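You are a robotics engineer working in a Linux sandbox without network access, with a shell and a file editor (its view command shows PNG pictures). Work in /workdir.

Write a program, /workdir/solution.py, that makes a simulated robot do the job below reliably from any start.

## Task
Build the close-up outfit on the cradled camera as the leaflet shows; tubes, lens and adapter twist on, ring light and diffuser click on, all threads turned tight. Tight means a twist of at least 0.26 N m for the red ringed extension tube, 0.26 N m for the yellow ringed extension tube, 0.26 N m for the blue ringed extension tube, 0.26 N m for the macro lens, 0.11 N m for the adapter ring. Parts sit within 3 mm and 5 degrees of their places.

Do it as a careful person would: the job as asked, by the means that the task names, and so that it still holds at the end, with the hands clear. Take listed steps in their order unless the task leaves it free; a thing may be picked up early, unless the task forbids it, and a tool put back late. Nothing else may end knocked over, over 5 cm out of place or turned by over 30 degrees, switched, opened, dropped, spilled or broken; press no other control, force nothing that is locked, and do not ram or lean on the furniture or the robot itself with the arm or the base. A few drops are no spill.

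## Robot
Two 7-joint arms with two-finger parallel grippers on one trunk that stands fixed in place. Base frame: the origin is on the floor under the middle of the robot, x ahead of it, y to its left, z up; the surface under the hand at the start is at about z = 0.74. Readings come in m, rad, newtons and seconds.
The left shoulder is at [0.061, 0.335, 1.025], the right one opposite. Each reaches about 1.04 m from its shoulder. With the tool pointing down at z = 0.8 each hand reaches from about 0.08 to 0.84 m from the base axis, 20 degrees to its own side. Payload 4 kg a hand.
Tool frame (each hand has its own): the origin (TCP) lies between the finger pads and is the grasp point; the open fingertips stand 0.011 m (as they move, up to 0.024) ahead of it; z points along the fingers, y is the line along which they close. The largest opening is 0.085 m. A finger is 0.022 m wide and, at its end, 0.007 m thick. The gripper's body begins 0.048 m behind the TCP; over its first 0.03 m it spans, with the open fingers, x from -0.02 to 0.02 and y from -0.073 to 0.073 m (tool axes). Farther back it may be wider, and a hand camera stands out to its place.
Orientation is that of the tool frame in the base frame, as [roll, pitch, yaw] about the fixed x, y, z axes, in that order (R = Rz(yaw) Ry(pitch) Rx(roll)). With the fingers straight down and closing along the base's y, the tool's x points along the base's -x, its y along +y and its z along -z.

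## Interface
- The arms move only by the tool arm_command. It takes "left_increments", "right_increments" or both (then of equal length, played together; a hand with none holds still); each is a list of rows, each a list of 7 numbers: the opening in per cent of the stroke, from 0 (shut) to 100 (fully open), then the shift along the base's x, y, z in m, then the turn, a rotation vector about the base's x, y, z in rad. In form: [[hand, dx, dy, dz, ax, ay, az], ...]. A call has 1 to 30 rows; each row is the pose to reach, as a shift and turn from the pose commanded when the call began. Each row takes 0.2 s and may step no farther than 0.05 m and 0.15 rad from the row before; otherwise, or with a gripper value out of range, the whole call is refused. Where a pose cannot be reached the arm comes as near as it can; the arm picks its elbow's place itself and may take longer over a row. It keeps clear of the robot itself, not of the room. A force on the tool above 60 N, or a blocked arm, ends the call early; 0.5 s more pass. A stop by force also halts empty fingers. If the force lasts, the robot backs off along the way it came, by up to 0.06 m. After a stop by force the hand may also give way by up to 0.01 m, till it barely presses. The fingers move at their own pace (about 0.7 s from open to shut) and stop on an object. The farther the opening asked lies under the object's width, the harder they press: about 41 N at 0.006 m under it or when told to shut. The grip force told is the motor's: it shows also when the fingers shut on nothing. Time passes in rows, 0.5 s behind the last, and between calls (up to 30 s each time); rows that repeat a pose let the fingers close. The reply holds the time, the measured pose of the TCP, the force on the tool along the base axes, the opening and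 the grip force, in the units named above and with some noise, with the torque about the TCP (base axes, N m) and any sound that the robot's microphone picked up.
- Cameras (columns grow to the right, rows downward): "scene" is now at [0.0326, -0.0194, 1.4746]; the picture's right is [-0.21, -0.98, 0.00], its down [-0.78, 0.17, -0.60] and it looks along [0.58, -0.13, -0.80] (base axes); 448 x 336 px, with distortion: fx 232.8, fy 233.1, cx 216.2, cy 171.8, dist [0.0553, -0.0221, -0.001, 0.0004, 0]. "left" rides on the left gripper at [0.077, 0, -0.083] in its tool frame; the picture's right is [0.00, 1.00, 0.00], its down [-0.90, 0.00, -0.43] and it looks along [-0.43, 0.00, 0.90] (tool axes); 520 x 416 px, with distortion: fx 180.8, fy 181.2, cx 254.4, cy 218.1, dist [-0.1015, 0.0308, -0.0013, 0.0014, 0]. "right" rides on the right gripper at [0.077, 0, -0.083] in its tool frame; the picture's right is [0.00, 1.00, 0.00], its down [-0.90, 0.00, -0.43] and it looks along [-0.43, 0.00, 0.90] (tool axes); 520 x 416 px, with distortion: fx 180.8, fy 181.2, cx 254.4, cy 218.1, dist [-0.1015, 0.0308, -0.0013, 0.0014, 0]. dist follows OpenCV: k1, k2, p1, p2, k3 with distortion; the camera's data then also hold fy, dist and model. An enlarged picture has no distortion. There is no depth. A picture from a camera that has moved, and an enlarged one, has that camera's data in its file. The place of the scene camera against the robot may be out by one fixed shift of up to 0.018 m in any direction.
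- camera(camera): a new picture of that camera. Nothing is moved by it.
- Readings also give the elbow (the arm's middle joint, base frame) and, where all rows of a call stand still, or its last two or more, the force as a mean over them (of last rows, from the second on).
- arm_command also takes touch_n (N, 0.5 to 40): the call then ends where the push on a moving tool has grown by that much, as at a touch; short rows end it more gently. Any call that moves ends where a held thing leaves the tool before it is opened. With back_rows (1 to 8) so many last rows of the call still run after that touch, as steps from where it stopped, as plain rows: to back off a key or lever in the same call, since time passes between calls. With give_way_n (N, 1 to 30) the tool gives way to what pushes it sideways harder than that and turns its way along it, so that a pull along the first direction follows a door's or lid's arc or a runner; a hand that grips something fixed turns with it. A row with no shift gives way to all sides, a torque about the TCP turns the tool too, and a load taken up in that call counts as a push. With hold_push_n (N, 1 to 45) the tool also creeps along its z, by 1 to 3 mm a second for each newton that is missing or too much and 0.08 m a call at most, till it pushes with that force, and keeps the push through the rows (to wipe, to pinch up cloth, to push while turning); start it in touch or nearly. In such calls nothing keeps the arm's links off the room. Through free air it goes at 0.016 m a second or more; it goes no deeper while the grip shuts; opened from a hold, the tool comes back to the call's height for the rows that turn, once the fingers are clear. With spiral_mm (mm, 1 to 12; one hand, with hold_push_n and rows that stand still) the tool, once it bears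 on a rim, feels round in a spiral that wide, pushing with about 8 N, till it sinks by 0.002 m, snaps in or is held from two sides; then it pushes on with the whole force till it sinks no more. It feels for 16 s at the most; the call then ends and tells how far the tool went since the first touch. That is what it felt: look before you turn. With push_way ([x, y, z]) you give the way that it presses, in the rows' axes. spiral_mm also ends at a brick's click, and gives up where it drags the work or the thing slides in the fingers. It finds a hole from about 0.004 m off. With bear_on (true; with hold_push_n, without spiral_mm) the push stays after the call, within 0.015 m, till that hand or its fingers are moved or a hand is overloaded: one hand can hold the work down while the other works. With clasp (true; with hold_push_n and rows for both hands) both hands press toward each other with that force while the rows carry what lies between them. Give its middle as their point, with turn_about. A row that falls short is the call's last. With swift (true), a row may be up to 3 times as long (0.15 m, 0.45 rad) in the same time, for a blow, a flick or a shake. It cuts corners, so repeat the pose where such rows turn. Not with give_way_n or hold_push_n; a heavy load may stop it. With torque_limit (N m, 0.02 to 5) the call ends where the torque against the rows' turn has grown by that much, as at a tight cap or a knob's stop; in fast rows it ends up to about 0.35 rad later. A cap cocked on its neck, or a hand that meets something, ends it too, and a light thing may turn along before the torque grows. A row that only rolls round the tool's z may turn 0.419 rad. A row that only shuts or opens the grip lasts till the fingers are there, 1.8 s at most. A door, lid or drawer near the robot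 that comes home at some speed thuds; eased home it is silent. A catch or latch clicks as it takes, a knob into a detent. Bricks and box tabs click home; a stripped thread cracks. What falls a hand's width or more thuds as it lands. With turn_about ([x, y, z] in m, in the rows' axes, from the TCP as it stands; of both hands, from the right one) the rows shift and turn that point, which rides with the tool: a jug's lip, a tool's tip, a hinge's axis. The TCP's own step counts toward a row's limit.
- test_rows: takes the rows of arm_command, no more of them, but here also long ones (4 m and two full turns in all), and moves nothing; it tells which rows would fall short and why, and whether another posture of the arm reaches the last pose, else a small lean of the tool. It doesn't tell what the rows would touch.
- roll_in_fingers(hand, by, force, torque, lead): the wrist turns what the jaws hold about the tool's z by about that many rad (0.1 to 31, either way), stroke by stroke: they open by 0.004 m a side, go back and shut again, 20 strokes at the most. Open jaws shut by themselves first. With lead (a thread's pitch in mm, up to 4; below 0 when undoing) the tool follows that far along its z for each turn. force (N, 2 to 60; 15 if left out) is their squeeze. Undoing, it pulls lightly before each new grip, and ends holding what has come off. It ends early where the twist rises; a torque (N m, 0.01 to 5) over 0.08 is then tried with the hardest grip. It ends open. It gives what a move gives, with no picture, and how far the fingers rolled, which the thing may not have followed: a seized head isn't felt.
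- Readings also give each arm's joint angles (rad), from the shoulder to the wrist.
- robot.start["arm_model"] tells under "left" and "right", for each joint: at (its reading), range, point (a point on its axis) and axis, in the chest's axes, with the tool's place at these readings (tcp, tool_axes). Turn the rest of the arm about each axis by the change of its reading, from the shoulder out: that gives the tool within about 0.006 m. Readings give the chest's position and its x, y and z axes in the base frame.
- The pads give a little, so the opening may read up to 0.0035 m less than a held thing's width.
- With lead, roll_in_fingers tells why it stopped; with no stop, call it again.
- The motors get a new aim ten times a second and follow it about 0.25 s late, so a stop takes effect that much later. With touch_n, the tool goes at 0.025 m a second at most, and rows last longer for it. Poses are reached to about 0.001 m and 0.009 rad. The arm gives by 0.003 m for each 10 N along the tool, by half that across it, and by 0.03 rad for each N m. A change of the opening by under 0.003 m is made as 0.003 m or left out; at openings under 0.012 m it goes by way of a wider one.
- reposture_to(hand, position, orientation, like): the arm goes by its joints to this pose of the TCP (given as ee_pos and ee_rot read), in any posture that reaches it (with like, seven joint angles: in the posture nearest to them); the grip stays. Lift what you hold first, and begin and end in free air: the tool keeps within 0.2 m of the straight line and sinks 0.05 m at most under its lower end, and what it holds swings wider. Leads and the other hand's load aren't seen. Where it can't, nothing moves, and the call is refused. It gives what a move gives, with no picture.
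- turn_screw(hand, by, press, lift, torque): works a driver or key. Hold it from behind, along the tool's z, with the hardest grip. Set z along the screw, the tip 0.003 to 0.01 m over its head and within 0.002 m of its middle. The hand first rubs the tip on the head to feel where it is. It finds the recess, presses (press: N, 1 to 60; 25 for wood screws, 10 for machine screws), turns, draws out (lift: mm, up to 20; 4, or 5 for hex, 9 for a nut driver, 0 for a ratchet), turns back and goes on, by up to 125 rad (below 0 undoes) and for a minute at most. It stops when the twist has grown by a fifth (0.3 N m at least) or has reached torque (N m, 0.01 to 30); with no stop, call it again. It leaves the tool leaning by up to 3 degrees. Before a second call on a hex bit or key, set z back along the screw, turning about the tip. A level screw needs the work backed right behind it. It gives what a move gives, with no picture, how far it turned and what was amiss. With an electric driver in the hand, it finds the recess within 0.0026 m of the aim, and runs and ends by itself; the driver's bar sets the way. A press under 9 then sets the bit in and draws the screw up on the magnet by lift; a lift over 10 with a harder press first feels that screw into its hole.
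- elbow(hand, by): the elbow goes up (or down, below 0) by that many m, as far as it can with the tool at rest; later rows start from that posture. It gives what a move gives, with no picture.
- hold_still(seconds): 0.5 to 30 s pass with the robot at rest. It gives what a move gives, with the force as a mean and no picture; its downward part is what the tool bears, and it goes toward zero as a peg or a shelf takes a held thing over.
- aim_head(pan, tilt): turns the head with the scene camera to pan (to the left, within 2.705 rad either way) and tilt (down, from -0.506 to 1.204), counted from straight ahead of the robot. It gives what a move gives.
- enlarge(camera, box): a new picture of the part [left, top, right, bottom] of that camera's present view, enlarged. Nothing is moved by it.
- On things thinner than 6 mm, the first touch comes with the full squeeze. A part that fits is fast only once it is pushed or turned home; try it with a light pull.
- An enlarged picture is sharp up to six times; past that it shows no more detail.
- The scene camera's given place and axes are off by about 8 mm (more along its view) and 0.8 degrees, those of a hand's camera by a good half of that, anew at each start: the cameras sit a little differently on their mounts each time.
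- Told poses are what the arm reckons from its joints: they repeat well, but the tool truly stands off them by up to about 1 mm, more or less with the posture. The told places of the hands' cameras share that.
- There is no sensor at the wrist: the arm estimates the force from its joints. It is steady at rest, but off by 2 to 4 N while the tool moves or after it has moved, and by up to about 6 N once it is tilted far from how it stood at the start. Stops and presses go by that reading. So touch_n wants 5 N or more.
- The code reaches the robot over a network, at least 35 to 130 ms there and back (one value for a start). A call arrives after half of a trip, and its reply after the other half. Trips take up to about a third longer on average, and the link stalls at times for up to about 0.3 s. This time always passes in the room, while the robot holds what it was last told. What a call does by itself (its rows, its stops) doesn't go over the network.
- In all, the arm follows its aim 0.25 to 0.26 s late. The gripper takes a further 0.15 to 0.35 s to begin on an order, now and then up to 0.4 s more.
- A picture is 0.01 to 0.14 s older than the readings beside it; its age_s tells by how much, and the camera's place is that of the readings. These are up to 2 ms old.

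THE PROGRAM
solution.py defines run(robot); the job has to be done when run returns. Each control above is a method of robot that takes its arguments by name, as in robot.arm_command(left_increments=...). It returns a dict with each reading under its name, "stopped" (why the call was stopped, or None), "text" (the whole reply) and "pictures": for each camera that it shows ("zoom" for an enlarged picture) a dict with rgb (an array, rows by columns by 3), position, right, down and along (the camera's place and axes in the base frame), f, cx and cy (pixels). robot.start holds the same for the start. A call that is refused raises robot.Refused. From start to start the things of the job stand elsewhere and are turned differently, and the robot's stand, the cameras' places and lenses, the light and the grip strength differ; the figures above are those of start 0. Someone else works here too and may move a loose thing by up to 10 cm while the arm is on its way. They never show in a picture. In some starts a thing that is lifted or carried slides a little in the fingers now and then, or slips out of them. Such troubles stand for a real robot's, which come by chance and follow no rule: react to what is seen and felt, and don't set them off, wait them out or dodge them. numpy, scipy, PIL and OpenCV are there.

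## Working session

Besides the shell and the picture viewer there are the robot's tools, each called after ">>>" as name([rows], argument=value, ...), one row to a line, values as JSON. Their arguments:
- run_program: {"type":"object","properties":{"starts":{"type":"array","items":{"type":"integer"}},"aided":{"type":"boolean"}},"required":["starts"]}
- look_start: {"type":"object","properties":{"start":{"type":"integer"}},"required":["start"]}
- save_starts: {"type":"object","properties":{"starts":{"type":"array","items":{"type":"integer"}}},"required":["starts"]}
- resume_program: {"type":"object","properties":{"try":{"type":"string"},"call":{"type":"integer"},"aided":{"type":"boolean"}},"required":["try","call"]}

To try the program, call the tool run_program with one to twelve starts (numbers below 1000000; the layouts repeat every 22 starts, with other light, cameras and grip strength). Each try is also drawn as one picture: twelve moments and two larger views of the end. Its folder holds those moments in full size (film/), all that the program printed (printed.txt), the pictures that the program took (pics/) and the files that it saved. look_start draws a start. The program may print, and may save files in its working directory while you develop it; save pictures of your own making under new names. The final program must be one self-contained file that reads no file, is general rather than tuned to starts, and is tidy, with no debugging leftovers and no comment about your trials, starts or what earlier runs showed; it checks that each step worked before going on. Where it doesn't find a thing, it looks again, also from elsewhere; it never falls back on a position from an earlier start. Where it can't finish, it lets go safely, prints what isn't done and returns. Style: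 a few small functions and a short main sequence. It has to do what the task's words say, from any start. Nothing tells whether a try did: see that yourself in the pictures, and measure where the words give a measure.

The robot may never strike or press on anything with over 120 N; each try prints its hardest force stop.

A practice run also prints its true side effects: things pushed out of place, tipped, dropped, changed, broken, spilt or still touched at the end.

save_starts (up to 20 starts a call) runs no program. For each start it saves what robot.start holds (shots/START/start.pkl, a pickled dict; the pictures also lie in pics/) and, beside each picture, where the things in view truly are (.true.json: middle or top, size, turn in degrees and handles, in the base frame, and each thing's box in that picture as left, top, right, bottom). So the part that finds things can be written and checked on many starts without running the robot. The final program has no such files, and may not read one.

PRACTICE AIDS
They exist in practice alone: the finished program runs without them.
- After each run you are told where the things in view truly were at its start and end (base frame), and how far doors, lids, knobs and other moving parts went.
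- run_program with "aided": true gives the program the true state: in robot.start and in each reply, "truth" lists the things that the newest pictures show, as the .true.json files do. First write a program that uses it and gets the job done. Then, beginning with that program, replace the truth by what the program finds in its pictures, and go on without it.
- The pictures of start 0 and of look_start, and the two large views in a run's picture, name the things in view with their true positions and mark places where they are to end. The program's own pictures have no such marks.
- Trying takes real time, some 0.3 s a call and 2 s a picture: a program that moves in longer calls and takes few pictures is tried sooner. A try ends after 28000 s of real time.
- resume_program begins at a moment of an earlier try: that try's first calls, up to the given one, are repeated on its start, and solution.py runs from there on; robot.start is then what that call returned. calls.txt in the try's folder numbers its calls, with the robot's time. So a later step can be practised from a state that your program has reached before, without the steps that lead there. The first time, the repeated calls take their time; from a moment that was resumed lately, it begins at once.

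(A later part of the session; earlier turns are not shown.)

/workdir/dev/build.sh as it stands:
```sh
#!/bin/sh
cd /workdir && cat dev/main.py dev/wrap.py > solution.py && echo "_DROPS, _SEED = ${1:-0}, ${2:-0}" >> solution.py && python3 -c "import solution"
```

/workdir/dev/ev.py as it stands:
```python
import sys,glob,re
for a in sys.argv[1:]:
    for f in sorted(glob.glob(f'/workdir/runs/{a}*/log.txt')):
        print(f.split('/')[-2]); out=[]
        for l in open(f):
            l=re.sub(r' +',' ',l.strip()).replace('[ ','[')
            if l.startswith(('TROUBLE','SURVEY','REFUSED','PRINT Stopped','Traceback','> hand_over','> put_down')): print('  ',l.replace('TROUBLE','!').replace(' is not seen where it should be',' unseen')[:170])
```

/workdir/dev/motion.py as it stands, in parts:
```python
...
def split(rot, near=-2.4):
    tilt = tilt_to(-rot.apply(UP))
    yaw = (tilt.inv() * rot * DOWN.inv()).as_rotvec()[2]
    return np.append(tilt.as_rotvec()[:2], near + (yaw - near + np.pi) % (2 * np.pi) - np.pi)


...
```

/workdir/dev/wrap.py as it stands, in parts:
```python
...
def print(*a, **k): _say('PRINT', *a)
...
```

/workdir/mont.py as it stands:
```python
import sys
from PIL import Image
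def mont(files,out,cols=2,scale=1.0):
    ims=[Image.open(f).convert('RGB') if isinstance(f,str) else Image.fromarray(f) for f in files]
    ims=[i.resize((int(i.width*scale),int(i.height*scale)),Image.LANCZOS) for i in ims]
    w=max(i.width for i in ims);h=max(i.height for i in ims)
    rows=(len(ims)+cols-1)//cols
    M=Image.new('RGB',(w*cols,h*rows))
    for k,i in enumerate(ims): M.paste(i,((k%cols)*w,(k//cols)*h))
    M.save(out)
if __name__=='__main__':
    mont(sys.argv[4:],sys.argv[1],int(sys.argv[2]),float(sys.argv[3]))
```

>>> run_program(starts=[110,111,112,113,114,115,116,117,118,119,120])

```text
start 110: the program ran to its end; ended at 513 s after 217 calls; force stops 0; side effects: none; picture: runs/027_start110/film.png
truly, at the start (base frame, m): red ringed extension tube middle [0.48, 0.113, 0.765], turned 39.0 degrees; yellow ringed extension tube middle [0.618, 0.034, 0.76], turned -62.0 degrees; blue ringed extension tube middle [0.634, -0.054, 0.757], turned -79.0 degrees; macro lens middle [0.452, 0.019, 0.778], turned -100.0 degrees; adapter ring middle [0.645, -0.14, 0.758], turned -90.0 degrees; ring light middle [0.664, -0.334, 0.755], turned 107.0 degrees; diffuser ring middle [0.727, -0.18, 0.756], turned -90.0 degrees; blue plug middle [0.5, 0.36, 0.746], turned -90.0 degrees; red plug middle [0.5, 0.4, 0.746], turned -90.0 degrees; blue lead middle [0.67, 0.36, 0.743]; white plug middle [0.5, -0.58, 0.745], turned -90.0 degrees; cradled camera body middle [0.547, -0.115, 0.774], turned -90.0 degrees; green plug middle [0.497, -0.614, 0.746], turned -90.0 degrees; red lead middle [0.67, 0.4, 0.743]; close-up work board middle [0.615, -0.115, 0.755], turned -90.0 degrees; white lead middle [0.67, -0.58, 0.743]
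truly, at the end (base frame, m): red ringed extension tube middle [0.54, -0.119, 0.807], turned -21.0 degrees; yellow ringed extension tube middle [0.54, -0.119, 0.835], turned -125.0 degrees; blue ringed extension tube middle [0.54, -0.119, 0.852], turned -142.0 degrees; macro lens middle [0.54, -0.119, 0.886], turned -163.0 degrees; adapter ring middle [0.54, -0.119, 0.922], turned -82.0 degrees; ring light middle [0.54, -0.119, 0.933], turned 110.0 degrees; diffuser ring middle [0.54, -0.119, 0.944], turned -89.0 degrees; cradled camera body middle [0.547, -0.115, 0.774], turned -91.0 degrees; close-up work board middle [0.615, -0.115, 0.755], turned -90.0 degrees; red plug middle [0.5, 0.4, 0.746], turned -90.0 degrees; blue plug middle [0.5, 0.36, 0.746], turned -90.0 degrees

start 111: the program ran to its end; ended at 561 s after 250 calls; force stops 0; side effects: none; picture: runs/027_start111/film.png
truly, at the start (base frame, m): red ringed extension tube middle [0.487, 0.086, 0.768], turned -69.0 degrees; yellow ringed extension tube middle [0.629, 0.095, 0.76], turned 28.0 degrees; blue ringed extension tube middle [0.705, 0.008, 0.757], turned -153.0 degrees; macro lens middle [0.503, -0.165, 0.778], turned 86.0 degrees; adapter ring middle [0.645, -0.09, 0.758], turned -90.0 degrees; ring light middle [0.641, -0.25, 0.756], turned -23.0 degrees; diffuser ring middle [0.727, -0.13, 0.756], turned -90.0 degrees; cradled camera body middle [0.547, -0.065, 0.774], turned -90.0 degrees; blue plug middle [0.5, 0.41, 0.746], turned -90.0 degrees; close-up work board middle [0.615, -0.065, 0.755], turned -90.0 degrees; red plug middle [0.5, 0.45, 0.746], turned -90.0 degrees; blue lead middle [0.67, 0.41, 0.743]; red lead middle [0.67, 0.45, 0.743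]; white plug middle [0.5, -0.53, 0.745], turned -90.0 degrees
truly, at the end (base frame, m): red ringed extension tube middle [0.54, -0.069, 0.807], turned -132.0 degrees; yellow ringed extension tube middle [0.54, -0.069, 0.835], turned -34.0 degrees; blue ringed extension tube middle [0.54, -0.069, 0.852], turned 143.0 degrees; macro lens middle [0.54, -0.069, 0.886], turned 31.0 degrees; adapter ring middle [0.54, -0.069, 0.922], turned -92.0 degrees; ring light middle [0.54, -0.069, 0.933], turned -24.0 degrees; diffuser ring middle [0.54, -0.069, 0.944], turned -90.0 degrees; cradled camera body middle [0.547, -0.065, 0.774], turned -91.0 degrees; close-up work board middle [0.615, -0.065, 0.755], turned -90.0 degrees; red plug middle [0.5, 0.45, 0.746], turned -90.0 degrees; white plug middle [0.5, -0.53, 0.745], turned -90.0 degrees; blue plug middle [0.5, 0.41, 0.746], turned -90.0 degrees; green plug middle [0.497, -0.564, 0.746], turned -90.0 degrees
the macro lens is not seen where it should be
the macro lens is not seen where it should be; trying again

start 112: the program ran to its end; ended at 560 s after 248 calls; force stops 0; side effects: none; picture: runs/027_start112/film.png
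truly, at the start (base frame, m): red ringed extension tube middle [0.508, 0.153, 0.768], turned -32.0 degrees; yellow ringed extension tube middle [0.663, 0.116, 0.76], turned -4.0 degrees; blue ringed extension tube middle [0.602, 0.189, 0.757], turned -177.0 degrees; macro lens middle [0.514, -0.274, 0.77], turned -52.0 degrees; adapter ring middle [0.758, 0.059, 0.758], turned 83.0 degrees; ring light middle [0.695, -0.213, 0.756], turned -117.0 degrees; diffuser ring middle [0.727, -0.08, 0.756], turned -90.0 degrees; cradled camera body middle [0.547, -0.015, 0.774], turned -90.0 degrees; close-up work board middle [0.615, -0.015, 0.755], turned -90.0 degrees; blue plug middle [0.499, 0.46, 0.746], turned -90.0 degrees; white plug middle [0.5, -0.48, 0.745], turned -90.0 degrees; red plug middle [0.499, 0.5, 0.746], turned -90.0 degrees; green plug middle [0.497, -0.514, 0.746], turned -90.0 degrees; white lead middle [0.67, -0.48, 0.743]; blue lead middle [0.67, 0.46, 0.743]
truly, at the end (base frame, m): red ringed extension tube middle [0.54, -0.019, 0.807], turned -107.0 degrees; yellow ringed extension tube middle [0.54, -0.019, 0.835], turned -67.0 degrees; blue ringed extension tube middle [0.54, -0.019, 0.852], turned 116.0 degrees; macro lens middle [0.54, -0.019, 0.886], turned -114.0 degrees; adapter ring middle [0.54, -0.019, 0.922], turned 81.0 degrees; ring light middle [0.54, -0.019, 0.933], turned -118.0 degrees; diffuser ring middle [0.54, -0.019, 0.944], turned -89.0 degrees; cradled camera body middle [0.547, -0.015, 0.774], turned -91.0 degrees; white plug middle [0.5, -0.48, 0.745], turned -90.0 degrees; red plug middle [0.499, 0.5, 0.746], turned -90.0 degrees; blue plug middle [0.499, 0.46, 0.746], turned -90.0 degrees; green plug middle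 [0.497, -0.514, 0.746], turned -90.0 degrees; close-up work board middle [0.615, -0.015, 0.755], turned -90.0 degrees; yellow plug middle [0.489, -0.551, 0.747], turned -90.0 degrees
the red tube is not seen where it should be
the red tube is not seen where it should be; trying again

start 113: the program ran to its end; ended at 529 s after 224 calls; force stops 0; side effects: none; picture: runs/027_start113/film.png
truly, at the start (base frame, m): red ringed extension tube middle [0.575, 0.019, 0.768], turned 151.0 degrees; yellow ringed extension tube middle [0.75, -0.072, 0.76], turned 44.0 degrees; blue ringed extension tube middle [0.756, 0.021, 0.757], turned 169.0 degrees; macro lens middle [0.551, -0.432, 0.77], turned 171.0 degrees; adapter ring middle [0.634, -0.113, 0.758], turned -25.0 degrees; ring light middle [0.669, -0.385, 0.755], turned 36.0 degrees; diffuser ring middle [0.727, -0.23, 0.756], turned -90.0 degrees; cradled camera body middle [0.547, -0.165, 0.774], turned -90.0 degrees; blue plug middle [0.499, 0.31, 0.746], turned -90.0 degrees; close-up work board middle [0.615, -0.165, 0.755], turned -90.0 degrees; red plug middle [0.499, 0.35, 0.746], turned -90.0 degrees; blue lead middle [0.67, 0.31, 0.743]
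truly, at the end (base frame, m): red ringed extension tube middle [0.54, -0.169, 0.807], turned 88.0 degrees; yellow ringed extension tube middle [0.54, -0.169, 0.835], turned -18.0 degrees; blue ringed extension tube middle [0.54, -0.169, 0.852], turned 107.0 degrees; macro lens middle [0.54, -0.169, 0.886], turned 107.0 degrees; adapter ring middle [0.54, -0.169, 0.922], turned -25.0 degrees; ring light middle [0.54, -0.169, 0.933], turned 36.0 degrees; diffuser ring middle [0.54, -0.169, 0.944], turned -89.0 degrees; cradled camera body middle [0.548, -0.165, 0.774], turned -91.0 degrees; close-up work board middle [0.615, -0.165, 0.755], turned -90.0 degrees

start 114: the program ran to its end; ended at 498 s after 226 calls; force stops 0; side effects: none; picture: runs/027_start114/film.png
truly, at the start (base frame, m): red ringed extension tube middle [0.454, 0.143, 0.766], turned -133.0 degrees; yellow ringed extension tube middle [0.758, -0.234, 0.76], turned 2.0 degrees; blue ringed extension tube middle [0.701, 0.001, 0.757], turned 156.0 degrees; macro lens middle [0.54, -0.263, 0.778], turned -17.0 degrees; adapter ring middle [0.645, -0.09, 0.758], turned -90.0 degrees; ring light middle [0.64, -0.217, 0.756], turned -90.0 degrees; diffuser ring middle [0.727, -0.13, 0.756], turned -90.0 degrees; cradled camera body middle [0.547, -0.065, 0.774], turned -90.0 degrees; close-up work board middle [0.615, -0.065, 0.755], turned -90.0 degrees; blue plug middle [0.499, 0.41, 0.746], turned -90.0 degrees; blue lead middle [0.67, 0.41, 0.743]; red plug middle [0.499, 0.45, 0.746], turned -90.0 degrees; red lead middle [0.67, 0.45, 0.743]; white plug middle [0.5, -0.53, 0.745], turned -90.0 degrees
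truly, at the end (base frame, m): red ringed extension tube middle [0.54, -0.069, 0.807], turned 166.0 degrees; yellow ringed extension tube middle [0.54, -0.069, 0.835], turned -55.0 degrees; blue ringed extension tube middle [0.54, -0.069, 0.852], turned 94.0 degrees; macro lens middle [0.54, -0.069, 0.886], turned -78.0 degrees; adapter ring middle [0.54, -0.069, 0.922], turned -91.0 degrees; ring light middle [0.54, -0.069, 0.933], turned -90.0 degrees; diffuser ring middle [0.54, -0.069, 0.944], turned -89.0 degrees; cradled camera body middle [0.547, -0.065, 0.774], turned -91.0 degrees; close-up work board middle [0.615, -0.065, 0.755], turned -90.0 degrees; red plug middle [0.499, 0.45, 0.746], turned -90.0 degrees; white plug middle [0.5, -0.53, 0.745], turned -90.0 degrees; blue plug middle [0.499, 0.41, 0.746], turned -90.0 degrees; green plug middle [0.497, -0.564, 0.746], turned -90.0 degrees

start 115: the program ran to its end; ended at 525 s after 223 calls; force stops 0; side effects: none; picture: runs/027_start115/film.png
truly, at the start (base frame, m): red ringed extension tube middle [0.551, -0.003, 0.768], turned 35.0 degrees; yellow ringed extension tube middle [0.806, -0.11, 0.76], turned -102.0 degrees; blue ringed extension tube middle [0.789, -0.359, 0.757], turned -116.0 degrees; macro lens middle [0.527, -0.353, 0.778], turned -101.0 degrees; adapter ring middle [0.695, -0.19, 0.758], turned -90.0 degrees; ring light middle [0.685, -0.364, 0.756], turned 79.0 degrees; diffuser ring middle [0.777, -0.23, 0.756], turned -90.0 degrees; white plug middle [0.55, -0.63, 0.745], turned -90.0 degrees; green plug middle [0.547, -0.664, 0.746], turned -90.0 degrees; yellow plug middle [0.539, -0.701, 0.747], turned -90.0 degrees; white lead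 middle [0.72, -0.63, 0.743]; cradled camera body middle [0.597, -0.165, 0.774], turned -90.0 degrees; blue plug middle [0.549, 0.31, 0.746], turned -90.0 degrees; green lead middle [0.72, -0.665, 0.743]; close-up work board middle [0.665, -0.165, 0.755], turned -90.0 degrees; yellow lead middle [0.72, -0.7, 0.743]
truly, at the end (base frame, m): red ringed extension tube middle [0.59, -0.169, 0.807], turned -26.0 degrees; yellow ringed extension tube middle [0.59, -0.169, 0.835], turned -164.0 degrees; blue ringed extension tube middle [0.59, -0.169, 0.852], turned -179.0 degrees; macro lens middle [0.59, -0.169, 0.886], turned -162.0 degrees; adapter ring middle [0.59, -0.169, 0.922], turned -90.0 degrees; ring light middle [0.59, -0.169, 0.933], turned 78.0 degrees; diffuser ring middle [0.59, -0.169, 0.944], turned -90.0 degrees; cradled camera body middle [0.597, -0.165, 0.774], turned -91.0 degrees; close-up work board middle [0.665, -0.165, 0.755], turned -90.0 degrees

start 116: the program ran to its end; ended at 577 s after 259 calls; force stops 0; side effects: none; picture: runs/027_start116/film.png
truly, at the start (base frame, m): red ringed extension tube middle [0.46, -0.071, 0.768], turned -102.0 degrees; yellow ringed extension tube middle [0.66, 0.194, 0.76], turned -177.0 degrees; blue ringed extension tube middle [0.712, 0.096, 0.757], turned -98.0 degrees; macro lens middle [0.576, -0.168, 0.778], turned -178.0 degrees; adapter ring middle [0.645, 0.01, 0.758], turned -90.0 degrees; ring light middle [0.691, -0.17, 0.756], turned -95.0 degrees; diffuser ring middle [0.727, -0.03, 0.756], turned -90.0 degrees; cradled camera body middle [0.547, 0.035, 0.774], turned -90.0 degrees; close-up work board middle [0.615, 0.035, 0.755], turned -90.0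 degrees; white plug middle [0.5, -0.43, 0.745], turned -90.0 degrees; green plug middle [0.497, -0.464, 0.746], turned -90.0 degrees
truly, at the end (base frame, m): red ringed extension tube middle [0.54, 0.031, 0.807], turned -165.0 degrees; yellow ringed extension tube middle [0.54, 0.031, 0.835], turned 114.0 degrees; blue ringed extension tube middle [0.54, 0.031, 0.852], turned -162.0 degrees; macro lens middle [0.54, 0.031, 0.886], turned 120.0 degrees; adapter ring middle [0.54, 0.031, 0.922], turned -91.0 degrees; ring light middle [0.54, 0.031, 0.933], turned -96.0 degrees; diffuser ring middle [0.54, 0.031, 0.944], turned -91.0 degrees; white plug middle [0.5, -0.43, 0.745], turned -90.0 degrees; green plug middle [0.497, -0.464, 0.746], turned -90.0 degrees; red plug middle [0.499, 0.55, 0.746], turned -90.0 degrees; blue plug middle [0.499, 0.51, 0.746], turned -90.0 degrees; yellow plug middle [0.489, -0.501, 0.747], turned -90.0 degrees; cradled camera body middle [0.547, 0.035, 0.774], turned -91.0 degrees; white lead middle [0.67, -0.43, 0.743]
the yellow tube does not come up
the yellow tube is not seen where it should be; trying again

start 117: the program ran to its end; ended at 534 s after 246 calls; force stops 0; side effects: none; picture: runs/027_start117/film.png
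truly, at the start (base frame, m): red ringed extension tube middle [0.505, 0.118, 0.768], turned 87.0 degrees; yellow ringed extension tube middle [0.623, 0.151, 0.759], turned -68.0 degrees; blue ringed extension tube middle [0.63, 0.009, 0.757], turned -11.0 degrees; macro lens middle [0.496, -0.327, 0.77], turned -71.0 degrees; adapter ring middle [0.645, -0.09, 0.758], turned -90.0 degrees; ring light middle [0.683, -0.274, 0.756], turned 114.0 degrees; diffuser ring middle [0.727, -0.13, 0.756], turned -90.0 degrees; cradled camera body middle [0.547, -0.065, 0.774], turned -90.0 degrees; blue plug middle [0.499, 0.41, 0.746], turned -90.0 degrees; close-up work board middle [0.615, -0.065, 0.755], turned -90.0 degrees; red plug middle [0.499, 0.45, 0.746], turned -90.0 degrees; blue lead middle [0.67, 0.41, 0.743]; red lead middle [0.67, 0.45, 0.743]; white plug middle [0.5, -0.53, 0.745], turned -90.0 degrees
truly, at the end (base frame, m): red ringed extension tube middle [0.54, -0.068, 0.807], turned 25.0 degrees; yellow ringed extension tube middle [0.54, -0.068, 0.835], turned -138.0 degrees; blue ringed extension tube middle [0.54, -0.068, 0.852], turned -73.0 degrees; macro lens middle [0.54, -0.068, 0.886], turned -132.0 degrees; adapter ring middle [0.54, -0.068, 0.922], turned -91.0 degrees; ring light middle [0.54, -0.068, 0.933], turned 113.0 degrees; diffuser ring middle [0.54, -0.068, 0.944], turned -89.0 degrees; cradled camera body middle [0.547, -0.064, 0.774], turned -91.0 degrees; close-up work board middle [0.615, -0.065, 0.755], turned -90.0 degrees; red plug middle [0.499, 0.45, 0.746], turned -90.0 degrees; white plug middle [0.5, -0.53, 0.745], turned -90.0 degrees; blue plug middle [0.499, 0.41, 0.746], turned -90.0 degrees; green plug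 middle [0.497, -0.564, 0.746], turned -90.0 degrees

start 118: the program ran to its end; ended at 639 s after 298 calls; force stops 0; side effects: macro light was dropped, not set down; picture: runs/027_start118/film.png
truly, at the start (base frame, m): red ringed extension tube middle [0.598, 0.193, 0.768], turned -48.0 degrees; yellow ringed extension tube middle [0.776, 0.167, 0.76], turned -92.0 degrees; blue ringed extension tube middle [0.715, 0.05, 0.757], turned -90.0 degrees; macro lens middle [0.582, -0.123, 0.778], turned -27.0 degrees; adapter ring middle [0.695, -0.04, 0.758], turned -90.0 degrees; ring light middle [0.74, -0.221, 0.756], turned -91.0 degrees; diffuser ring middle [0.777, -0.08, 0.756], turned -90.0 degrees; cradled camera body middle [0.597, -0.015, 0.774], turned -90.0 degrees; close-up work board middle [0.665, -0.015, 0.755], turned -90.0 degrees; blue plug middle [0.55, 0.46, 0.746], turned -90.0 degrees; white plug middle [0.55, -0.48, 0.745], turned -90.0 degrees; red plug middle [0.55, 0.5, 0.746], turned -90.0 degrees; green plug middle [0.547, -0.514, 0.746], turned -90.0 degrees; white lead middle [0.72, -0.48, 0.743]; yellow plug middle [0.539, -0.551, 0.747], turned -90.0 degrees
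truly, at the end (base frame, m): red ringed extension tube middle [0.59, -0.019, 0.807], turned -112.0 degrees; yellow ringed extension tube middle [0.59, -0.019, 0.835], turned -156.0 degrees; blue ringed extension tube middle [0.59, -0.019, 0.852], turned -149.0 degrees; macro lens middle [0.59, -0.019, 0.886], turned -92.0 degrees; adapter ring middle [0.59, -0.019, 0.922], turned -91.0 degrees; ring light middle [0.59, -0.019, 0.933], turned 147.0 degrees; diffuser ring middle [0.59, -0.019, 0.944], turned -90.0 degrees; white plug middle [0.55, -0.48, 0.745], turned -90.0 degrees; cradled camera body middle [0.597, -0.015, 0.774], turned -91.0 degrees; green plug middle [0.547, -0.514, 0.746], turned -90.0 degrees; red plug middle [0.55, 0.5, 0.746], turned -90.0 degrees; blue plug middle [0.55, 0.46, 0.746], turned -90.0 degrees; yellow plug middle [0.539, -0.551, 0.747], turned -90.0 degrees
stopped in row 11 (right hand): the held thing left the tool; the commanded pose is now the measured one
the ring light is not seen where it should be; trying again
the ring light had fallen over
stopped in row 9 (left hand): the held thing left the tool; the commanded pose is now the measured one; trying again
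the ring light is not seen where it should be; trying again

start 119: the program ran to its end; ended at 462 s after 215 calls; force stops 0; side effects: none; picture: runs/027_start119/film.png
truly, at the start (base frame, m): red ringed extension tube middle [0.54, 0.151, 0.76], turned 30.0 degrees; yellow ringed extension tube middle [0.701, 0.021, 0.76], turned -169.0 degrees; blue ringed extension tube middle [0.706, -0.061, 0.757], turned -163.0 degrees; macro lens middle [0.6, -0.291, 0.778], turned -76.0 degrees; adapter ring middle [0.681, -0.174, 0.758], turned 102.0 degrees; ring light middle [0.69, -0.267, 0.756], turned -90.0 degrees; diffuser ring middle [0.777, -0.18, 0.756], turned -90.0 degrees; blue plug middle [0.549, 0.36, 0.746], turned -90.0 degrees; red plug middle [0.549, 0.4, 0.746], turned -90.0 degrees; cradled camera body middle [0.597, -0.115, 0.774], turned -90.0 degrees; blue lead middle [0.72, 0.36, 0.743]; close-up work board middle [0.665, -0.115, 0.755], turned -90.0 degrees; red lead middle [0.72, 0.4, 0.743]; white plug middle [0.55, -0.58, 0.745], turned -90.0 degrees
truly, at the end (base frame, m): red ringed extension tube middle [0.59, -0.119, 0.807], turned -32.0 degrees; yellow ringed extension tube middle [0.59, -0.119, 0.835], turned 128.0 degrees; blue ringed extension tube middle [0.59, -0.119, 0.852], turned 135.0 degrees; macro lens middle [0.59, -0.119, 0.886], turned -137.0 degrees; adapter ring middle [0.59, -0.119, 0.922], turned 100.0 degrees; ring light middle [0.59, -0.119, 0.933], turned -90.0 degrees; diffuser ring middle [0.59, -0.119, 0.944], turned -91.0 degrees; cradled camera body middle [0.597, -0.115, 0.774], turned -91.0 degrees; close-up work board middle [0.665, -0.115, 0.755], turned -90.0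 degrees

start 120: the program ran to its end; ended at 576 s after 262 calls; force stops 0; side effects: none; picture: runs/027_start120/film.png
truly, at the start (base frame, m): red ringed extension tube middle [0.579, 0.19, 0.768], turned -98.0 degrees; yellow ringed extension tube middle [0.709, 0.239, 0.76], turned 50.0 degrees; blue ringed extension tube middle [0.666, 0.116, 0.757], turned -93.0 degrees; macro lens middle [0.489, 0.206, 0.778], turned 101.0 degrees; adapter ring middle [0.645, 0.01, 0.758], turned -90.0 degrees; ring light middle [0.691, -0.165, 0.756], turned -85.0 degrees; diffuser ring middle [0.727, -0.03, 0.756], turned -90.0 degrees; cradled camera body middle [0.547, 0.035, 0.774], turned -90.0 degrees; close-up work board middle [0.615, 0.035, 0.755], turned -90.0 degrees; white plug middle [0.5, -0.43, 0.745], turned -90.0 degrees
truly, at the end (base frame, m): red ringed extension tube middle [0.54, 0.032, 0.807], turned -160.0 degrees; yellow ringed extension tube middle [0.54, 0.032, 0.835], turned -10.0 degrees; blue ringed extension tube middle [0.54, 0.032, 0.852], turned -154.0 degrees; macro lens middle [0.54, 0.032, 0.886], turned 39.0 degrees; adapter ring middle [0.54, 0.032, 0.922], turned -90.0 degrees; ring light middle [0.54, 0.032, 0.933], turned -86.0 degrees; diffuser ring middle [0.54, 0.032, 0.944], turned -92.0 degrees; white plug middle [0.5, -0.43, 0.745], turned -90.0 degrees; green plug middle [0.497, -0.464, 0.746], turned -90.0 degrees; red plug middle [0.499, 0.55, 0.746], turned -90.0 degrees; blue plug middle [0.499, 0.51, 0.746], turned -90.0 degrees; yellow plug middle [0.489, -0.501, 0.747], turned -90.0 degrees; cradled camera body middle [0.547, 0.036, 0.774], turned -91.0 degrees; white lead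 middle [0.67, -0.43, 0.743]
the adapter ring is not seen where it should be
the adapter ring is not seen where it should be; trying again
```

View /workdir/runs/027_start118/film.png

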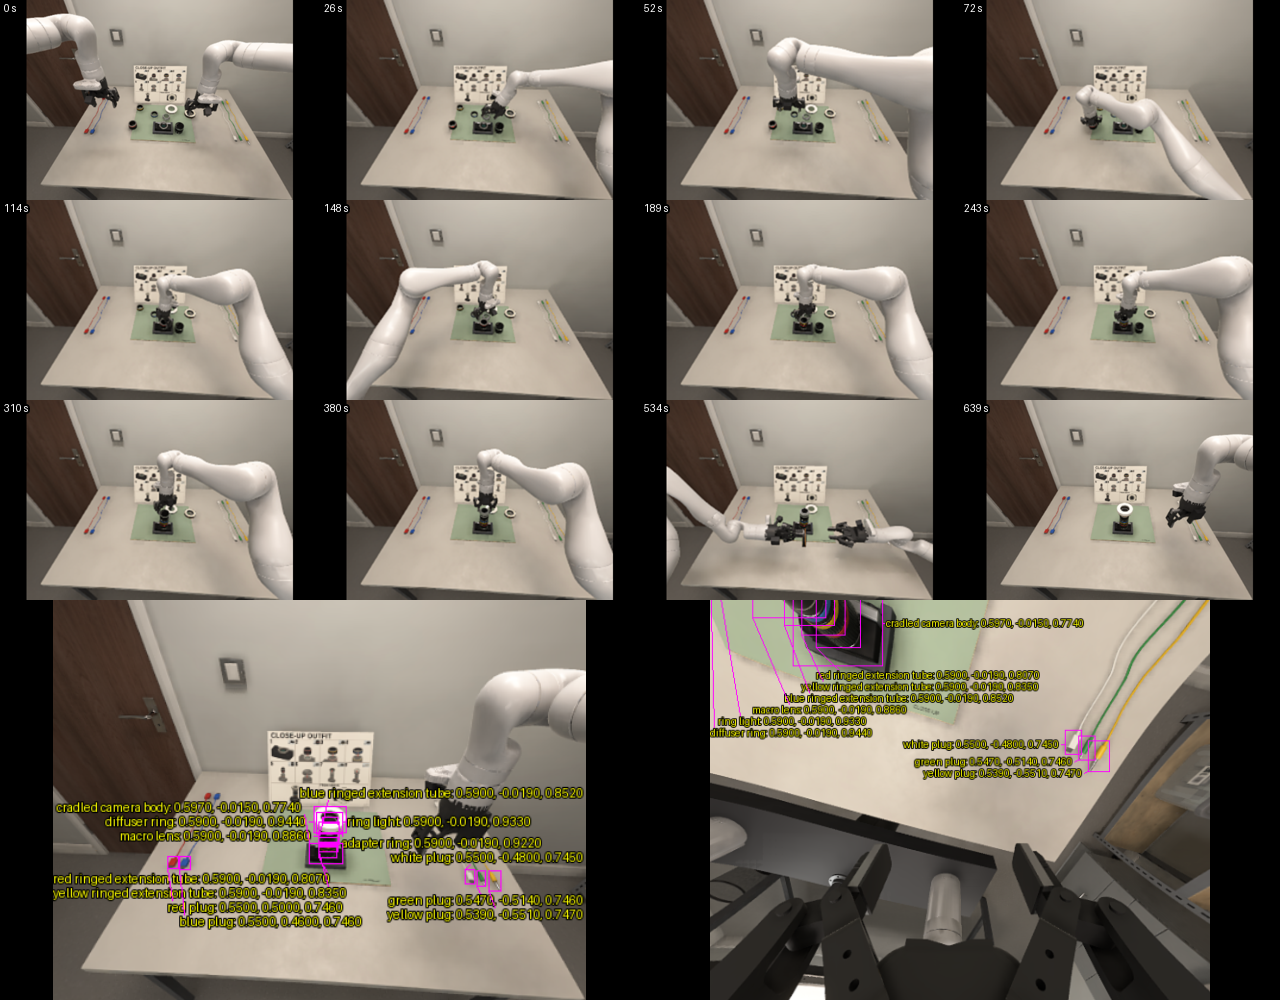

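```bash
cd /workdir; cat runs/027_start118/printed.txt; sed -n 175,298p runs/027_start118/calls.txt | tr '\n' ';' | cut -c1-4000; ls runs/027_start118/pics | tail -60 | tr '\n' ' '; ls runs/027_start118/film
```

```text
stopped in row 11 (right hand): the held thing left the tool; the commanded pose is now the measured one
the ring light is not seen where it should be; trying again
the ring light had fallen over
stopped in row 9 (left hand): the held thing left the tool; the commanded pose is now the measured one; trying again
the ring light is not seen where it should be; trying again
175 388.5 s arm_command;176 456.8 s roll_in_fingers;177 469.4 s roll_in_fingers;178 470.4 s arm_command;179 471.4 s arm_command;180 473.4 s arm_command;181 473.5 s enlarge;182 474.1 s test_rows;183 476.9 s arm_command;184 477.0 s enlarge;185 477.7 s test_rows;186 479.7 s arm_command;187 480.9 s arm_command;188 481.0 s enlarge;189 482.8 s arm_command;190 484.2 s arm_command;191 486.2 s arm_command;192 486.3 s test_rows;193 489.0 s arm_command;194 489.8 s arm_command;195 491.0 s arm_command;196 492.0 s arm_command;197 494.2 s arm_command;198 494.3 s enlarge;199 496.7 s arm_command;200 496.8 s enlarge;201 497.9 s enlarge;202 499.1 s enlarge;203 500.2 s enlarge;204 501.4 s enlarge;205 502.4 s test_rows;206 504.8 s arm_command;207 504.9 s enlarge;208 505.7 s test_rows;209 507.1 s arm_command;210 508.4 s arm_command;211 508.5 s enlarge;212 510.3 s arm_command;213 512.1 s arm_command;214 514.2 s arm_command;215 514.4 s enlarge;216 520.0 s arm_command;217 521.3 s arm_command;218 523.8 s reposture_to;219 527.6 s arm_command;220 529.2 s arm_command;221 530.6 s arm_command;222 532.0 s arm_command;223 533.2 s arm_command;224 534.0 s arm_command;225 539.2 s arm_command;226 543.4 s reposture_to;227 543.6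 s test_rows;228 545.9 s arm_command;229 546.7 s arm_command;230 547.9 s arm_command;231 548.9 s arm_command;232 552.5 s arm_command;233 555.3 s reposture_to;234 557.9 s reposture_to;235 560.5 s arm_command;236 560.6 s enlarge;237 563.0 s arm_command;238 563.1 s enlarge;239 564.2 s enlarge;240 565.3 s enlarge;241 566.4 s enlarge;242 567.5 s enlarge;243 568.5 s test_rows;244 571.3 s arm_command;245 571.4 s enlarge;246 572.1 s test_rows;247 574.2 s arm_command;248 575.5 s arm_command;249 575.5 s enlarge;250 577.4 s arm_command;251 578.8 s arm_command;252 580.5 s arm_command;253 580.7 s test_rows;254 583.5 s arm_command;255 583.6 s enlarge;256 584.8 s arm_command;257 586.7 s arm_command;258 587.9 s arm_command;259 588.9 s arm_command;260 591.7 s arm_command;261 591.8 s enlarge;262 592.9 s arm_command;263 594.5 s arm_command;264 596.1 s arm_command;265 597.6 s arm_command;266 598.4 s arm_command;267 599.4 s arm_command;268 601.2 s arm_command;269 601.3 s enlarge;270 601.8 s test_rows;271 604.6 s arm_command;272 604.7 s enlarge;273 605.4 s test_rows;274 607.6 s arm_command;275 608.8 s arm_command;276 608.9 s enlarge;277 610.5 s arm_command;278 611.9 s arm_command;279 613.6 s arm_command;280 613.7 s test_rows;281 616.4 s arm_command;282 616.4 s enlarge;283 617.6 s arm_command;284 620.4 s arm_command;285 621.5 s arm_command;286 622.5 s arm_command;287 624.8 s arm_command;288 624.9 s enlarge;289 626.6 s arm_command;290 628.7 s arm_command;291 629.7 s arm_command;292 631.2 s arm_command;293 632.4 s arm_command;294 633.4 s arm_command;295 634.2 s arm_command;296 636.2 s arm_command;297 636.4 s enlarge;298 639.2 s arm_command;
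199_zoom.json 199_zoom.png 207_zoom.json 207_zoom.png 216_zoom.json 216_zoom.png 219_zoom.json 219_zoom.png 224_zoom.json 224_zoom.png 234_zoom.json 234_zoom.png 236_zoom.json 236_zoom.png 237_zoom.json 237_zoom.png 238_zoom.json 238_zoom.png 239_zoom.json 239_zoom.png 240_zoom.json 240_zoom.png 243_zoom.json 243_zoom.png 248_zoom.json 248_zoom.png 252_zoom.json 252_zoom.png 274_zoom.json 274_zoom.png 277_zoom.json 277_zoom.png 278_zoom.json 278_zoom.png 279_zoom.json 279_zoom.png 280_zoom.json 280_zoom.png 281_zoom.json 281_zoom.png 284_zoom.json 284_zoom.png 288_zoom.json 288_zoom.png 294_zoom.json 294_zoom.png 300_zoom.json 300_zoom.png 309_zoom.json 309_zoom.png 312_zoom.json 312_zoom.png 316_zoom.json 316_zoom.png 322_zoom.json 322_zoom.png 329_zoom.json 329_zoom.png 338_zoom.json 338_zoom.png 00_0s.png
01_26s.png
02_52s.png
03_72s.png
04_114s.png
05_148s.png
06_189s.png
07_243s.png
08_310s.png
09_380s.png
10_534s.png
11_639s.png
```

```bash
cd /workdir; sh dev/build.sh 0 0; grep -l "dropped" runs/*/printed.txt | head; grep -c "test drop" runs/026_start*/log.txt | tr '\n' ' '; echo; grep -h -B3 "TROUBLE put_on test drop" runs/02[56]_start*/log.txt | grep -A2 "put_on.*\(ring light\|macro lens\)" | grep "R arm\|L arm\|put_on" | cut -c1-140 | head -60; grep -h "EVENT" runs/*/log.txt | cut -c1-120 | sed 's/[0-9.]\+/N/g' | sort | uniq -c
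```

```text
runs/026_start10/log.txt:8 runs/026_start11/log.txt:6 runs/026_start12/log.txt:0 runs/026_start13/log.txt:8 runs/026_start14/log.txt:10 runs/026_start15/log.txt:10 runs/026_start17/log.txt:8 runs/026_start18/log.txt:8 runs/026_start19/log.txt:10 runs/026_start20/log.txt:8 runs/026_start21/log.txt:6 runs/026_start8/log.txt:6 
> put_on t=286.9 macro lens
  #141 289.2 R arm_8  [ 0.5408 -0.1187  0.9281  0.0027 -0.003   0.59  ] F=[0.0, -0.2, 0.5] w=0.0688 q=[ 0.2  0.7 -0.5  1.4  0.3  1.2 -0.1] 
> put_on t=538.5 macro lens
  #258 540.0 R arm_4  [ 0.5217 -0.1161  0.9281 -0.0048 -0.0015 -1.178 ] F=[-1.1, 0.6, 0.1] w=0.0689 q=[ 0.6  0.6  0.2  1.5 -0.1  1.1 -1.5] 
> put_on t=495.8 macro lens
  #255 497.8 R arm_7  [ 0.5401  0.0369  0.9383  0.0166 -0.0056  0.5971] F=[-3.0, 2.2, 10.1] w=0.07 q=[ 0.5  0.8 -0.2  1.   0.2  1.3 -0.1] 
> put_on t=383.1 macro lens
  #187 384.9 R arm_6  [ 0.5407 -0.0184  0.9527 -0.0004 -0.0004  0.782 ] F=[-1.6, 0.8, 0.1] w=0.0687 q=[ 0.4  0.7 -0.3  1.1  0.2  1.3  0.1] 
> put_on t=394.2 macro lens
  #185 396.4 R arm_8  [ 0.5369 -0.0559  0.927  -0.0058  0.0022  0.588 ] F=[-0.7, -0.4, 0.7] w=0.0683 q=[ 0.4  0.7 -0.3  1.3  0.2  1.2 -0.1] 
> put_on t=270.1 macro lens
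  #119 273.0 R arm_10  [ 0.5407 -0.1682  0.9296  0.0052 -0.0049  0.594 ] F=[-0.8, 1.0, 1.6] w=0.0688 q=[ 0.1  0.6 -0.4  1.5  0.2  1.1  0.1] 
> put_on t=704.8 ring light
  #279 706.9 R arm_6  [ 0.5861 -0.2527  0.9311  0.0745 -0.0044  0.5883] F=[0.5, 0.3, -0.3] w=0.0316 q=[ 0.   0.6 -0.1  1.4 -0.   1.1  0.5] 
> put_on t=422.7 macro lens
  #195 424.2 R arm_4  [ 0.5526 -0.2796  0.8923  0.0024 -0.0008  0.587 ] F=[1.0, -0.5, -0.9] w=0.0688 q=[-0.   0.6 -0.2  1.6  0.1  1.   0.4] 
> put_on t=637.4 ring light
  #273 639.3 R arm_6  [ 0.6501 -0.2806  0.9551  0.0058 -0.0022  0.585 ] F=[1.1, 0.4, 0.2] w=0.0308 q=[ 0.   0.7 -0.1  1.   0.1  1.3  0.5] 
> put_on t=342.9 macro lens
  #165 344.4 R arm_4  [ 0.5622 -0.0876  0.8938 -0.0019 -0.0037  0.586 ] F=[-0.4, 0.0, -1.8] w=0.0679 q=[ 0.3  0.7 -0.2  1.3  0.2  1.1  0. ] 
> put_on t=791.6 ring light
  #353 793.9 R arm_9  [ 0.5588 -0.0964  1.0027 -0.0066 -0.002   0.588 ] F=[1.5, 2.2, 1.8] w=0.0316 q=[ 0.4  0.6 -0.1  1.1  0.1  1.4  0.1] 
> put_on t=529.7 macro lens
  #237 531.5 R arm_5  [ 0.5937 -0.1875  0.9266 -0.0074  0.0011  0.589 ] F=[-1.3, -0.5, 0.2] w=0.0685 q=[ 0.1  0.7 -0.2  1.3  0.2  1.2  0.2] 
> put_on t=733.6 ring light
  #314 735.3 R arm_5  [ 0.6591 -0.2208  0.9514  0.0033 -0.0038  0.585 ] F=[-1.7, 3.8, -1.2] w=0.0317 q=[ 0.1  0.8 -0.1  1.   0.1  1.4  0.4] 
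> put_on t=644.0 ring light
  #297 646.5 R arm_9  [ 0.5574 -0.097   1.0021 -0.0052  0.0014  0.579 ] F=[1.9, 0.0, 0.3] w=0.0316 q=[ 0.4  0.6 -0.2  1.1  0.1  1.4  0.1] 
> put_on t=474.8 macro lens
  #227 477.1 R arm_7  [ 0.5901 -0.0192  0.9488 -0.0063 -0.0006  0.586 ] F=[0.3, 1.0, -1.7] w=0.0684 q=[ 0.5  0.8 -0.1  0.9  0.1  1.4  0. ] 
> put_on t=655.0 macro lens
  #298 656.8 R arm_6  [ 0.531  -0.0539  0.9277 -0.0071 -0.0048  0.588 ] F=[-0.4, 1.4, 3.2] w=0.0684 q=[ 0.4  0.7 -0.2  1.3  0.2  1.2 -0.1] 
> put_on t=896.9 ring light
  #399 899.4 R arm_6  [ 0.6204 -0.0962  0.9082  0.0907 -0.006   0.3906] F=[-0.2, 0.6, 2.5] w=0.0316 q=[ 0.3  0.8 -0.1  1.1 -0.   1.2  0. ] 
> put_on t=772.4 ring light
  #345 774.9 R arm_9  [ 0.5772 -0.1258  1.0037 -0.0036 -0.0047  0.581 ] F=[0.9, -1.5, 2.4] w=0.0316 q=[ 0.3  0.6 -0.1  1.1  0.1  1.4  0.2] 
> put_on t=568.8 ring light
  #251 570.4 R arm_5  [ 0.6194 -0.1362  0.9204 -0.004  -0.0049  0.391 ] F=[3.2, -0.2, 0.9] w=0.0317 q=[ 0.3  0.8 -0.1  1.1  0.1  1.3  0. ] 
> put_on t=484.2 macro lens
  #242 485.6 R arm_4  [ 0.5158 -0.1619  0.9063 -0.0027  0.003   0.583 ] F=[0.0, -1.2, -0.7] w=0.0684 q=[ 0.2  0.6 -0.3  1.6  0.2  1.   0.1] 
> put_on t=667.3 ring light
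  #288 669.1 R arm_6  [ 0.673  -0.132   0.9541 -0.0024  0.0008  0.583 ] F=[-0.8, -1.7, 0.0] w=0.0315 q=[ 0.3  0.9 -0.1  0.7  0.1  1.5  0.2] 
     30 EVENT heard: thud
      1 EVENT stopped (right hand): the held thing left the tool; the commanded pose is now the measured one
     60 EVENT stopped in row N (right hand): the held thing left the tool; the commanded pose is now the measured one
```

>>> run_program(starts=[118], aided=true)

```text
start 118: the program ran to its end; ended at 621 s after 266 calls; force stops 0; side effects: none; picture: runs/028_start118/film.png
truly, at the start (base frame, m): red ringed extension tube middle [0.598, 0.193, 0.768], turned -48.0 degrees; yellow ringed extension tube middle [0.776, 0.167, 0.76], turned -92.0 degrees; blue ringed extension tube middle [0.715, 0.05, 0.757], turned -90.0 degrees; macro lens middle [0.582, -0.123, 0.778], turned -27.0 degrees; adapter ring middle [0.695, -0.04, 0.758], turned -90.0 degrees; ring light middle [0.74, -0.221, 0.756], turned -91.0 degrees; diffuser ring middle [0.777, -0.08, 0.756], turned -90.0 degrees; cradled camera body middle [0.597, -0.015, 0.774], turned -90.0 degrees; close-up work board middle [0.665, -0.015, 0.755], turned -90.0 degrees; blue plug middle [0.55, 0.46, 0.746], turned -90.0 degrees; white plug middle [0.55, -0.48, 0.745], turned -90.0 degrees; red plug middle [0.55, 0.5, 0.746], turned -90.0 degrees; green plug middle [0.547, -0.514, 0.746], turned -90.0 degrees; white lead middle [0.72, -0.48, 0.743]; yellow plug middle [0.539, -0.551, 0.747], turned -90.0 degrees
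truly, at the end (base frame, m): red ringed extension tube middle [0.59, -0.018, 0.807], turned -114.0 degrees; yellow ringed extension tube middle [0.59, -0.018, 0.835], turned -158.0 degrees; blue ringed extension tube middle [0.59, -0.018, 0.852], turned -160.0 degrees; macro lens middle [0.59, -0.018, 0.886], turned -97.0 degrees; adapter ring middle [0.59, -0.018, 0.922], turned -88.0 degrees; ring light middle [0.59, -0.018, 0.933], turned -91.0 degrees; diffuser ring middle [0.59, -0.018, 0.944], turned -91.0 degrees; white plug middle [0.55, -0.48, 0.745], turned -90.0 degrees; cradled camera body middle [0.597, -0.015, 0.774], turned -91.0 degrees; green plug middle [0.547, -0.514, 0.746], turned -90.0 degrees; red plug middle [0.55, 0.5, 0.746], turned -90.0 degrees; blue plug middle [0.55, 0.46, 0.746], turned -90.0 degrees; yellow plug middle [0.539, -0.551, 0.747], turned -90.0 degrees
end t 621.0 troubles 2
```

```bash
cd /workdir; python3 dev/ev.py 028; grep -n "TROUBLE" runs/028_start118/log.txt; cat > dev/pm.py <<'E'
import sys,cv2,numpy as np
sys.path.insert(0,'/workdir')
from mont import mont
run=sys.argv[3]; ims=[]
for i in sys.argv[4].split(','):
    im=cv2.imread(f'/workdir/runs/{run}/pics/{i}_zoom.png')[...,::-1].copy(); cv2.putText(im,i,(5,20),0,.6,(255,0,0),2); ims.append(im)
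mont(ims,'/workdir/pics/a.png',int(sys.argv[1]),float(sys.argv[2]))
E
python3 dev/pm.py 4 0.7 027_start118 224,234,240,243,248,252,274,277,278,279,281,284
```

```text
028_start118
   ! put_on stopped in row 4 (right hand): the held thing left the tool; the commanded pose is now the measured one t=294.0 #138
   ! inspect the macro lens unseen t=301.8 #143
   SURVEY macro lens true [0.0073 -0.1009 -0.0131] 0 err [0. 1. 0.] 0
200:TROUBLE put_on stopped in row 4 (right hand): the held thing left the tool; the commanded pose is now the measured one t=294.0 #138
209:TROUBLE inspect the macro lens is not seen where it should be t=301.8 #143
```

View /workdir/pics/a.png

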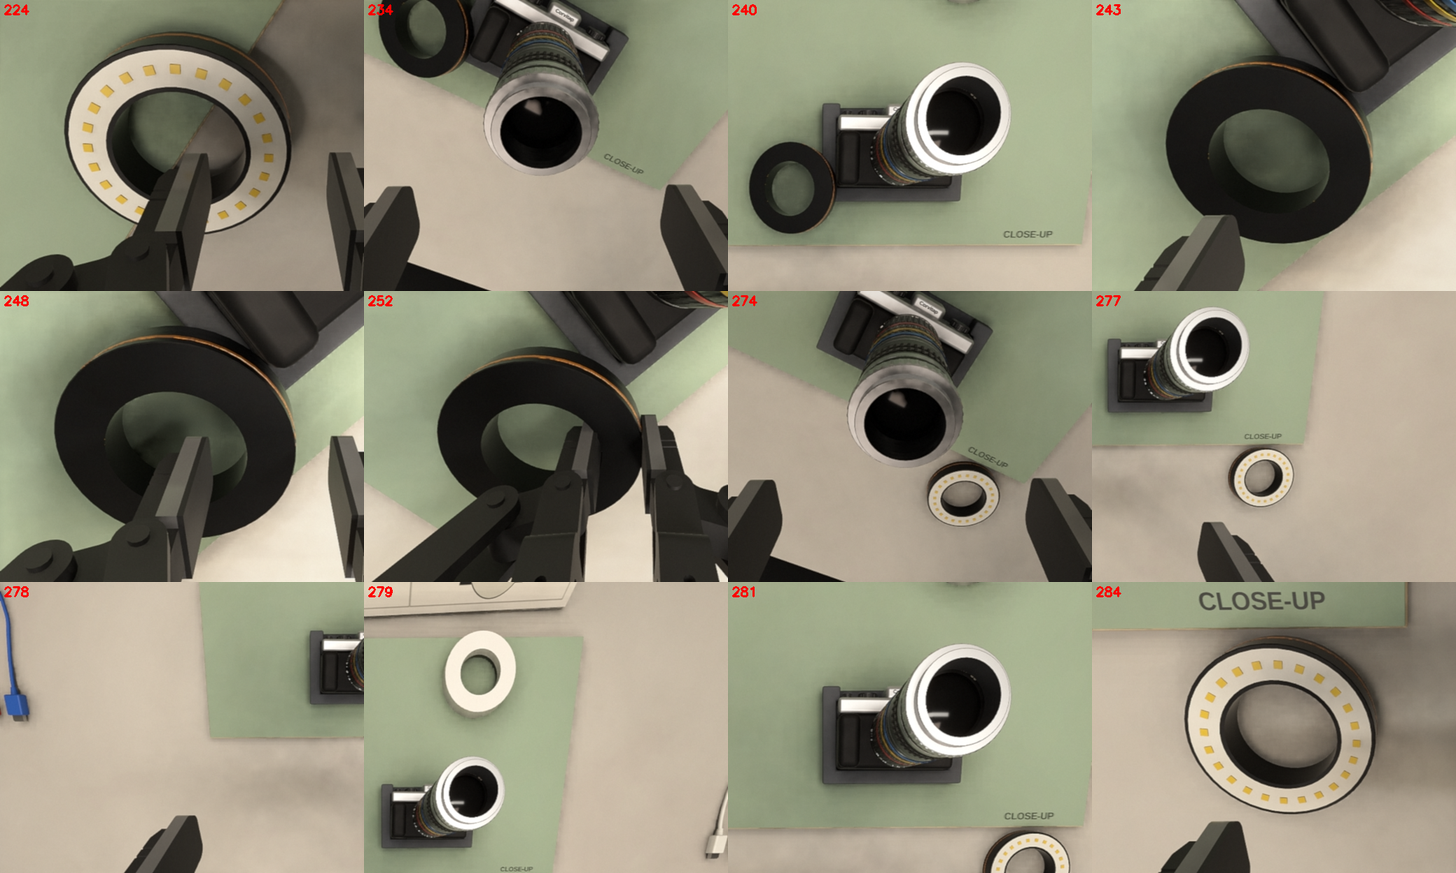

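```bash
cd /workdir; cat > solution.py <<'E'
def run(robot):
    print(robot.start["text"][:1500])
    r = robot.hold_still(seconds=1)
    print(r["text"][:1500])
E
```

```text
(no output)
```

>>> resume_program(try="027_start118", call=193, aided=true)

```text
start 118: the program ran to its end; ended at 491 s after 1 calls; force stops 0; side effects: none; picture: runs/029_start118/film.png
truly, at the start (base frame, m): red ringed extension tube middle [0.598, 0.193, 0.768], turned -48.0 degrees; yellow ringed extension tube middle [0.776, 0.167, 0.76], turned -92.0 degrees; blue ringed extension tube middle [0.715, 0.05, 0.757], turned -90.0 degrees; macro lens middle [0.582, -0.123, 0.778], turned -27.0 degrees; adapter ring middle [0.695, -0.04, 0.758], turned -90.0 degrees; ring light middle [0.74, -0.221, 0.756], turned -91.0 degrees; diffuser ring middle [0.777, -0.08, 0.756], turned -90.0 degrees; cradled camera body middle [0.597, -0.015, 0.774], turned -90.0 degrees; close-up work board middle [0.665, -0.015, 0.755], turned -90.0 degrees; blue plug middle [0.55, 0.46, 0.746], turned -90.0 degrees; white plug middle [0.55, -0.48, 0.745], turned -90.0 degrees; red plug middle [0.55, 0.5, 0.746], turned -90.0 degrees; green plug middle [0.547, -0.514, 0.746], turned -90.0 degrees; white lead middle [0.72, -0.48, 0.743]; yellow plug middle [0.539, -0.551, 0.747], turned -90.0 degrees
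truly, at the end (base frame, m): red ringed extension tube middle [0.59, -0.019, 0.807], turned -112.0 degrees; yellow ringed extension tube middle [0.59, -0.019, 0.835], turned -156.0 degrees; blue ringed extension tube middle [0.59, -0.019, 0.852], turned -149.0 degrees; macro lens middle [0.59, -0.019, 0.886], turned -92.0 degrees; adapter ring middle [0.59, -0.019, 0.922], turned -91.0 degrees; ring light middle [0.559, 0.083, 0.769], turned 79.0 degrees; diffuser ring middle [0.777, -0.08, 0.756], turned -90.0 degrees; cradled camera body middle [0.597, -0.015, 0.774], turned -91.0 degrees; close-up work board middle [0.665, -0.015, 0.755], turned -90.0 degrees; close-up leaflet middle [0.954, 0.018, 0.873], turned -88.0 degrees; red plug middle [0.55, 0.5, 0.746], turned -90.0 degrees; blue plug middle [0.55, 0.46, 0.746], turned -90.0 degrees
t: 489.0
left_ee_pos: [0.2497, 0.5801, 1.0503]
left_ee_rot: [-3.14, 0.0, 0.597]
left_force: [-0.1, -1.7, 0.2]
left_moment: [0.28, 0.01, -0.05]
left_width: 0.0851
left_finger_force: 0.0
left_joint angles: [-0.674, 0.021, 0.258, 1.827, -0.003, 1.295, 0.337]
left_elbow: [0.0639, 0.341, 1.4451]
right_ee_pos: [0.6077, -0.0457, 0.9808]
right_ee_rot: [-3.135, 0.0, 0.593]
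right_force: [1.4, 0.5, -1.6]
right_moment: [-0.26, 0.19, 0.01]
right_width: 0.0
right_finger_force: 23.1
right_joint angles: [0.426, 0.813, -0.126, 0.841, 0.084, 1.492, 0.075]
right_elbow: [0.3403, -0.2092, 1.3152]
right joints allow a turn about the tool's z of: [3.491, -3.316]
chest position: [0.0, -0.0001, 1.0249]
chest axes: [[1.0, 0.0, 0.0], [0.0, 1.0, 0.0], [0.0, 0.0, 1.0]]
head pan, tilt: [0.054, 0.752]
heard: thud
stopped in row 11 (right hand): the held thing left the tool; the commanded pose is now the measured one
t: 490.6
left_ee_pos: [0.2498, 0.5801, 1.0503]
left_ee_rot: [-3.14, 0.0, 0.595]
left_force: [-0.1, -1.7, 0.2]
left_mean force: [-0.05, -1.67, 0.17]
left_moment: [0.28, 0.02, -0.04]
left_width: 0.0851
left_finger_force: 0.1
left_joint angles: [-0.674, 0.021, 0.258, 1.827, -0.003, 1.295, 0.337]
left_elbow: [0.0639, 0.341, 1.4451]
right_ee_pos: [0.6078, -0.0459, 0.9806]
right_ee_rot: [-3.133, 0.0, 0.592]
right_force: [1.0, 0.7, -1.5]
right_mean force: [1.32, 0.56, -1.67]
right_moment: [-0.25, 0.15, 0.01]
right_width: 0.0
right_finger_force: 23.0
right_joint angles: [0.424, 0.813, -0.126, 0.841, 0.082, 1.491, 0.075]
right_elbow: [0.3403, -0.2092, 1.3152]
chest position: [0.0, -0.0001, 1.0249]
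chest axes: [[1.0, 0.0, 0.0], [0.0, 1.0, 0.0], [0.0, 0.0, 1.0]]
head pan, tilt: [0.054, 0.752]
```

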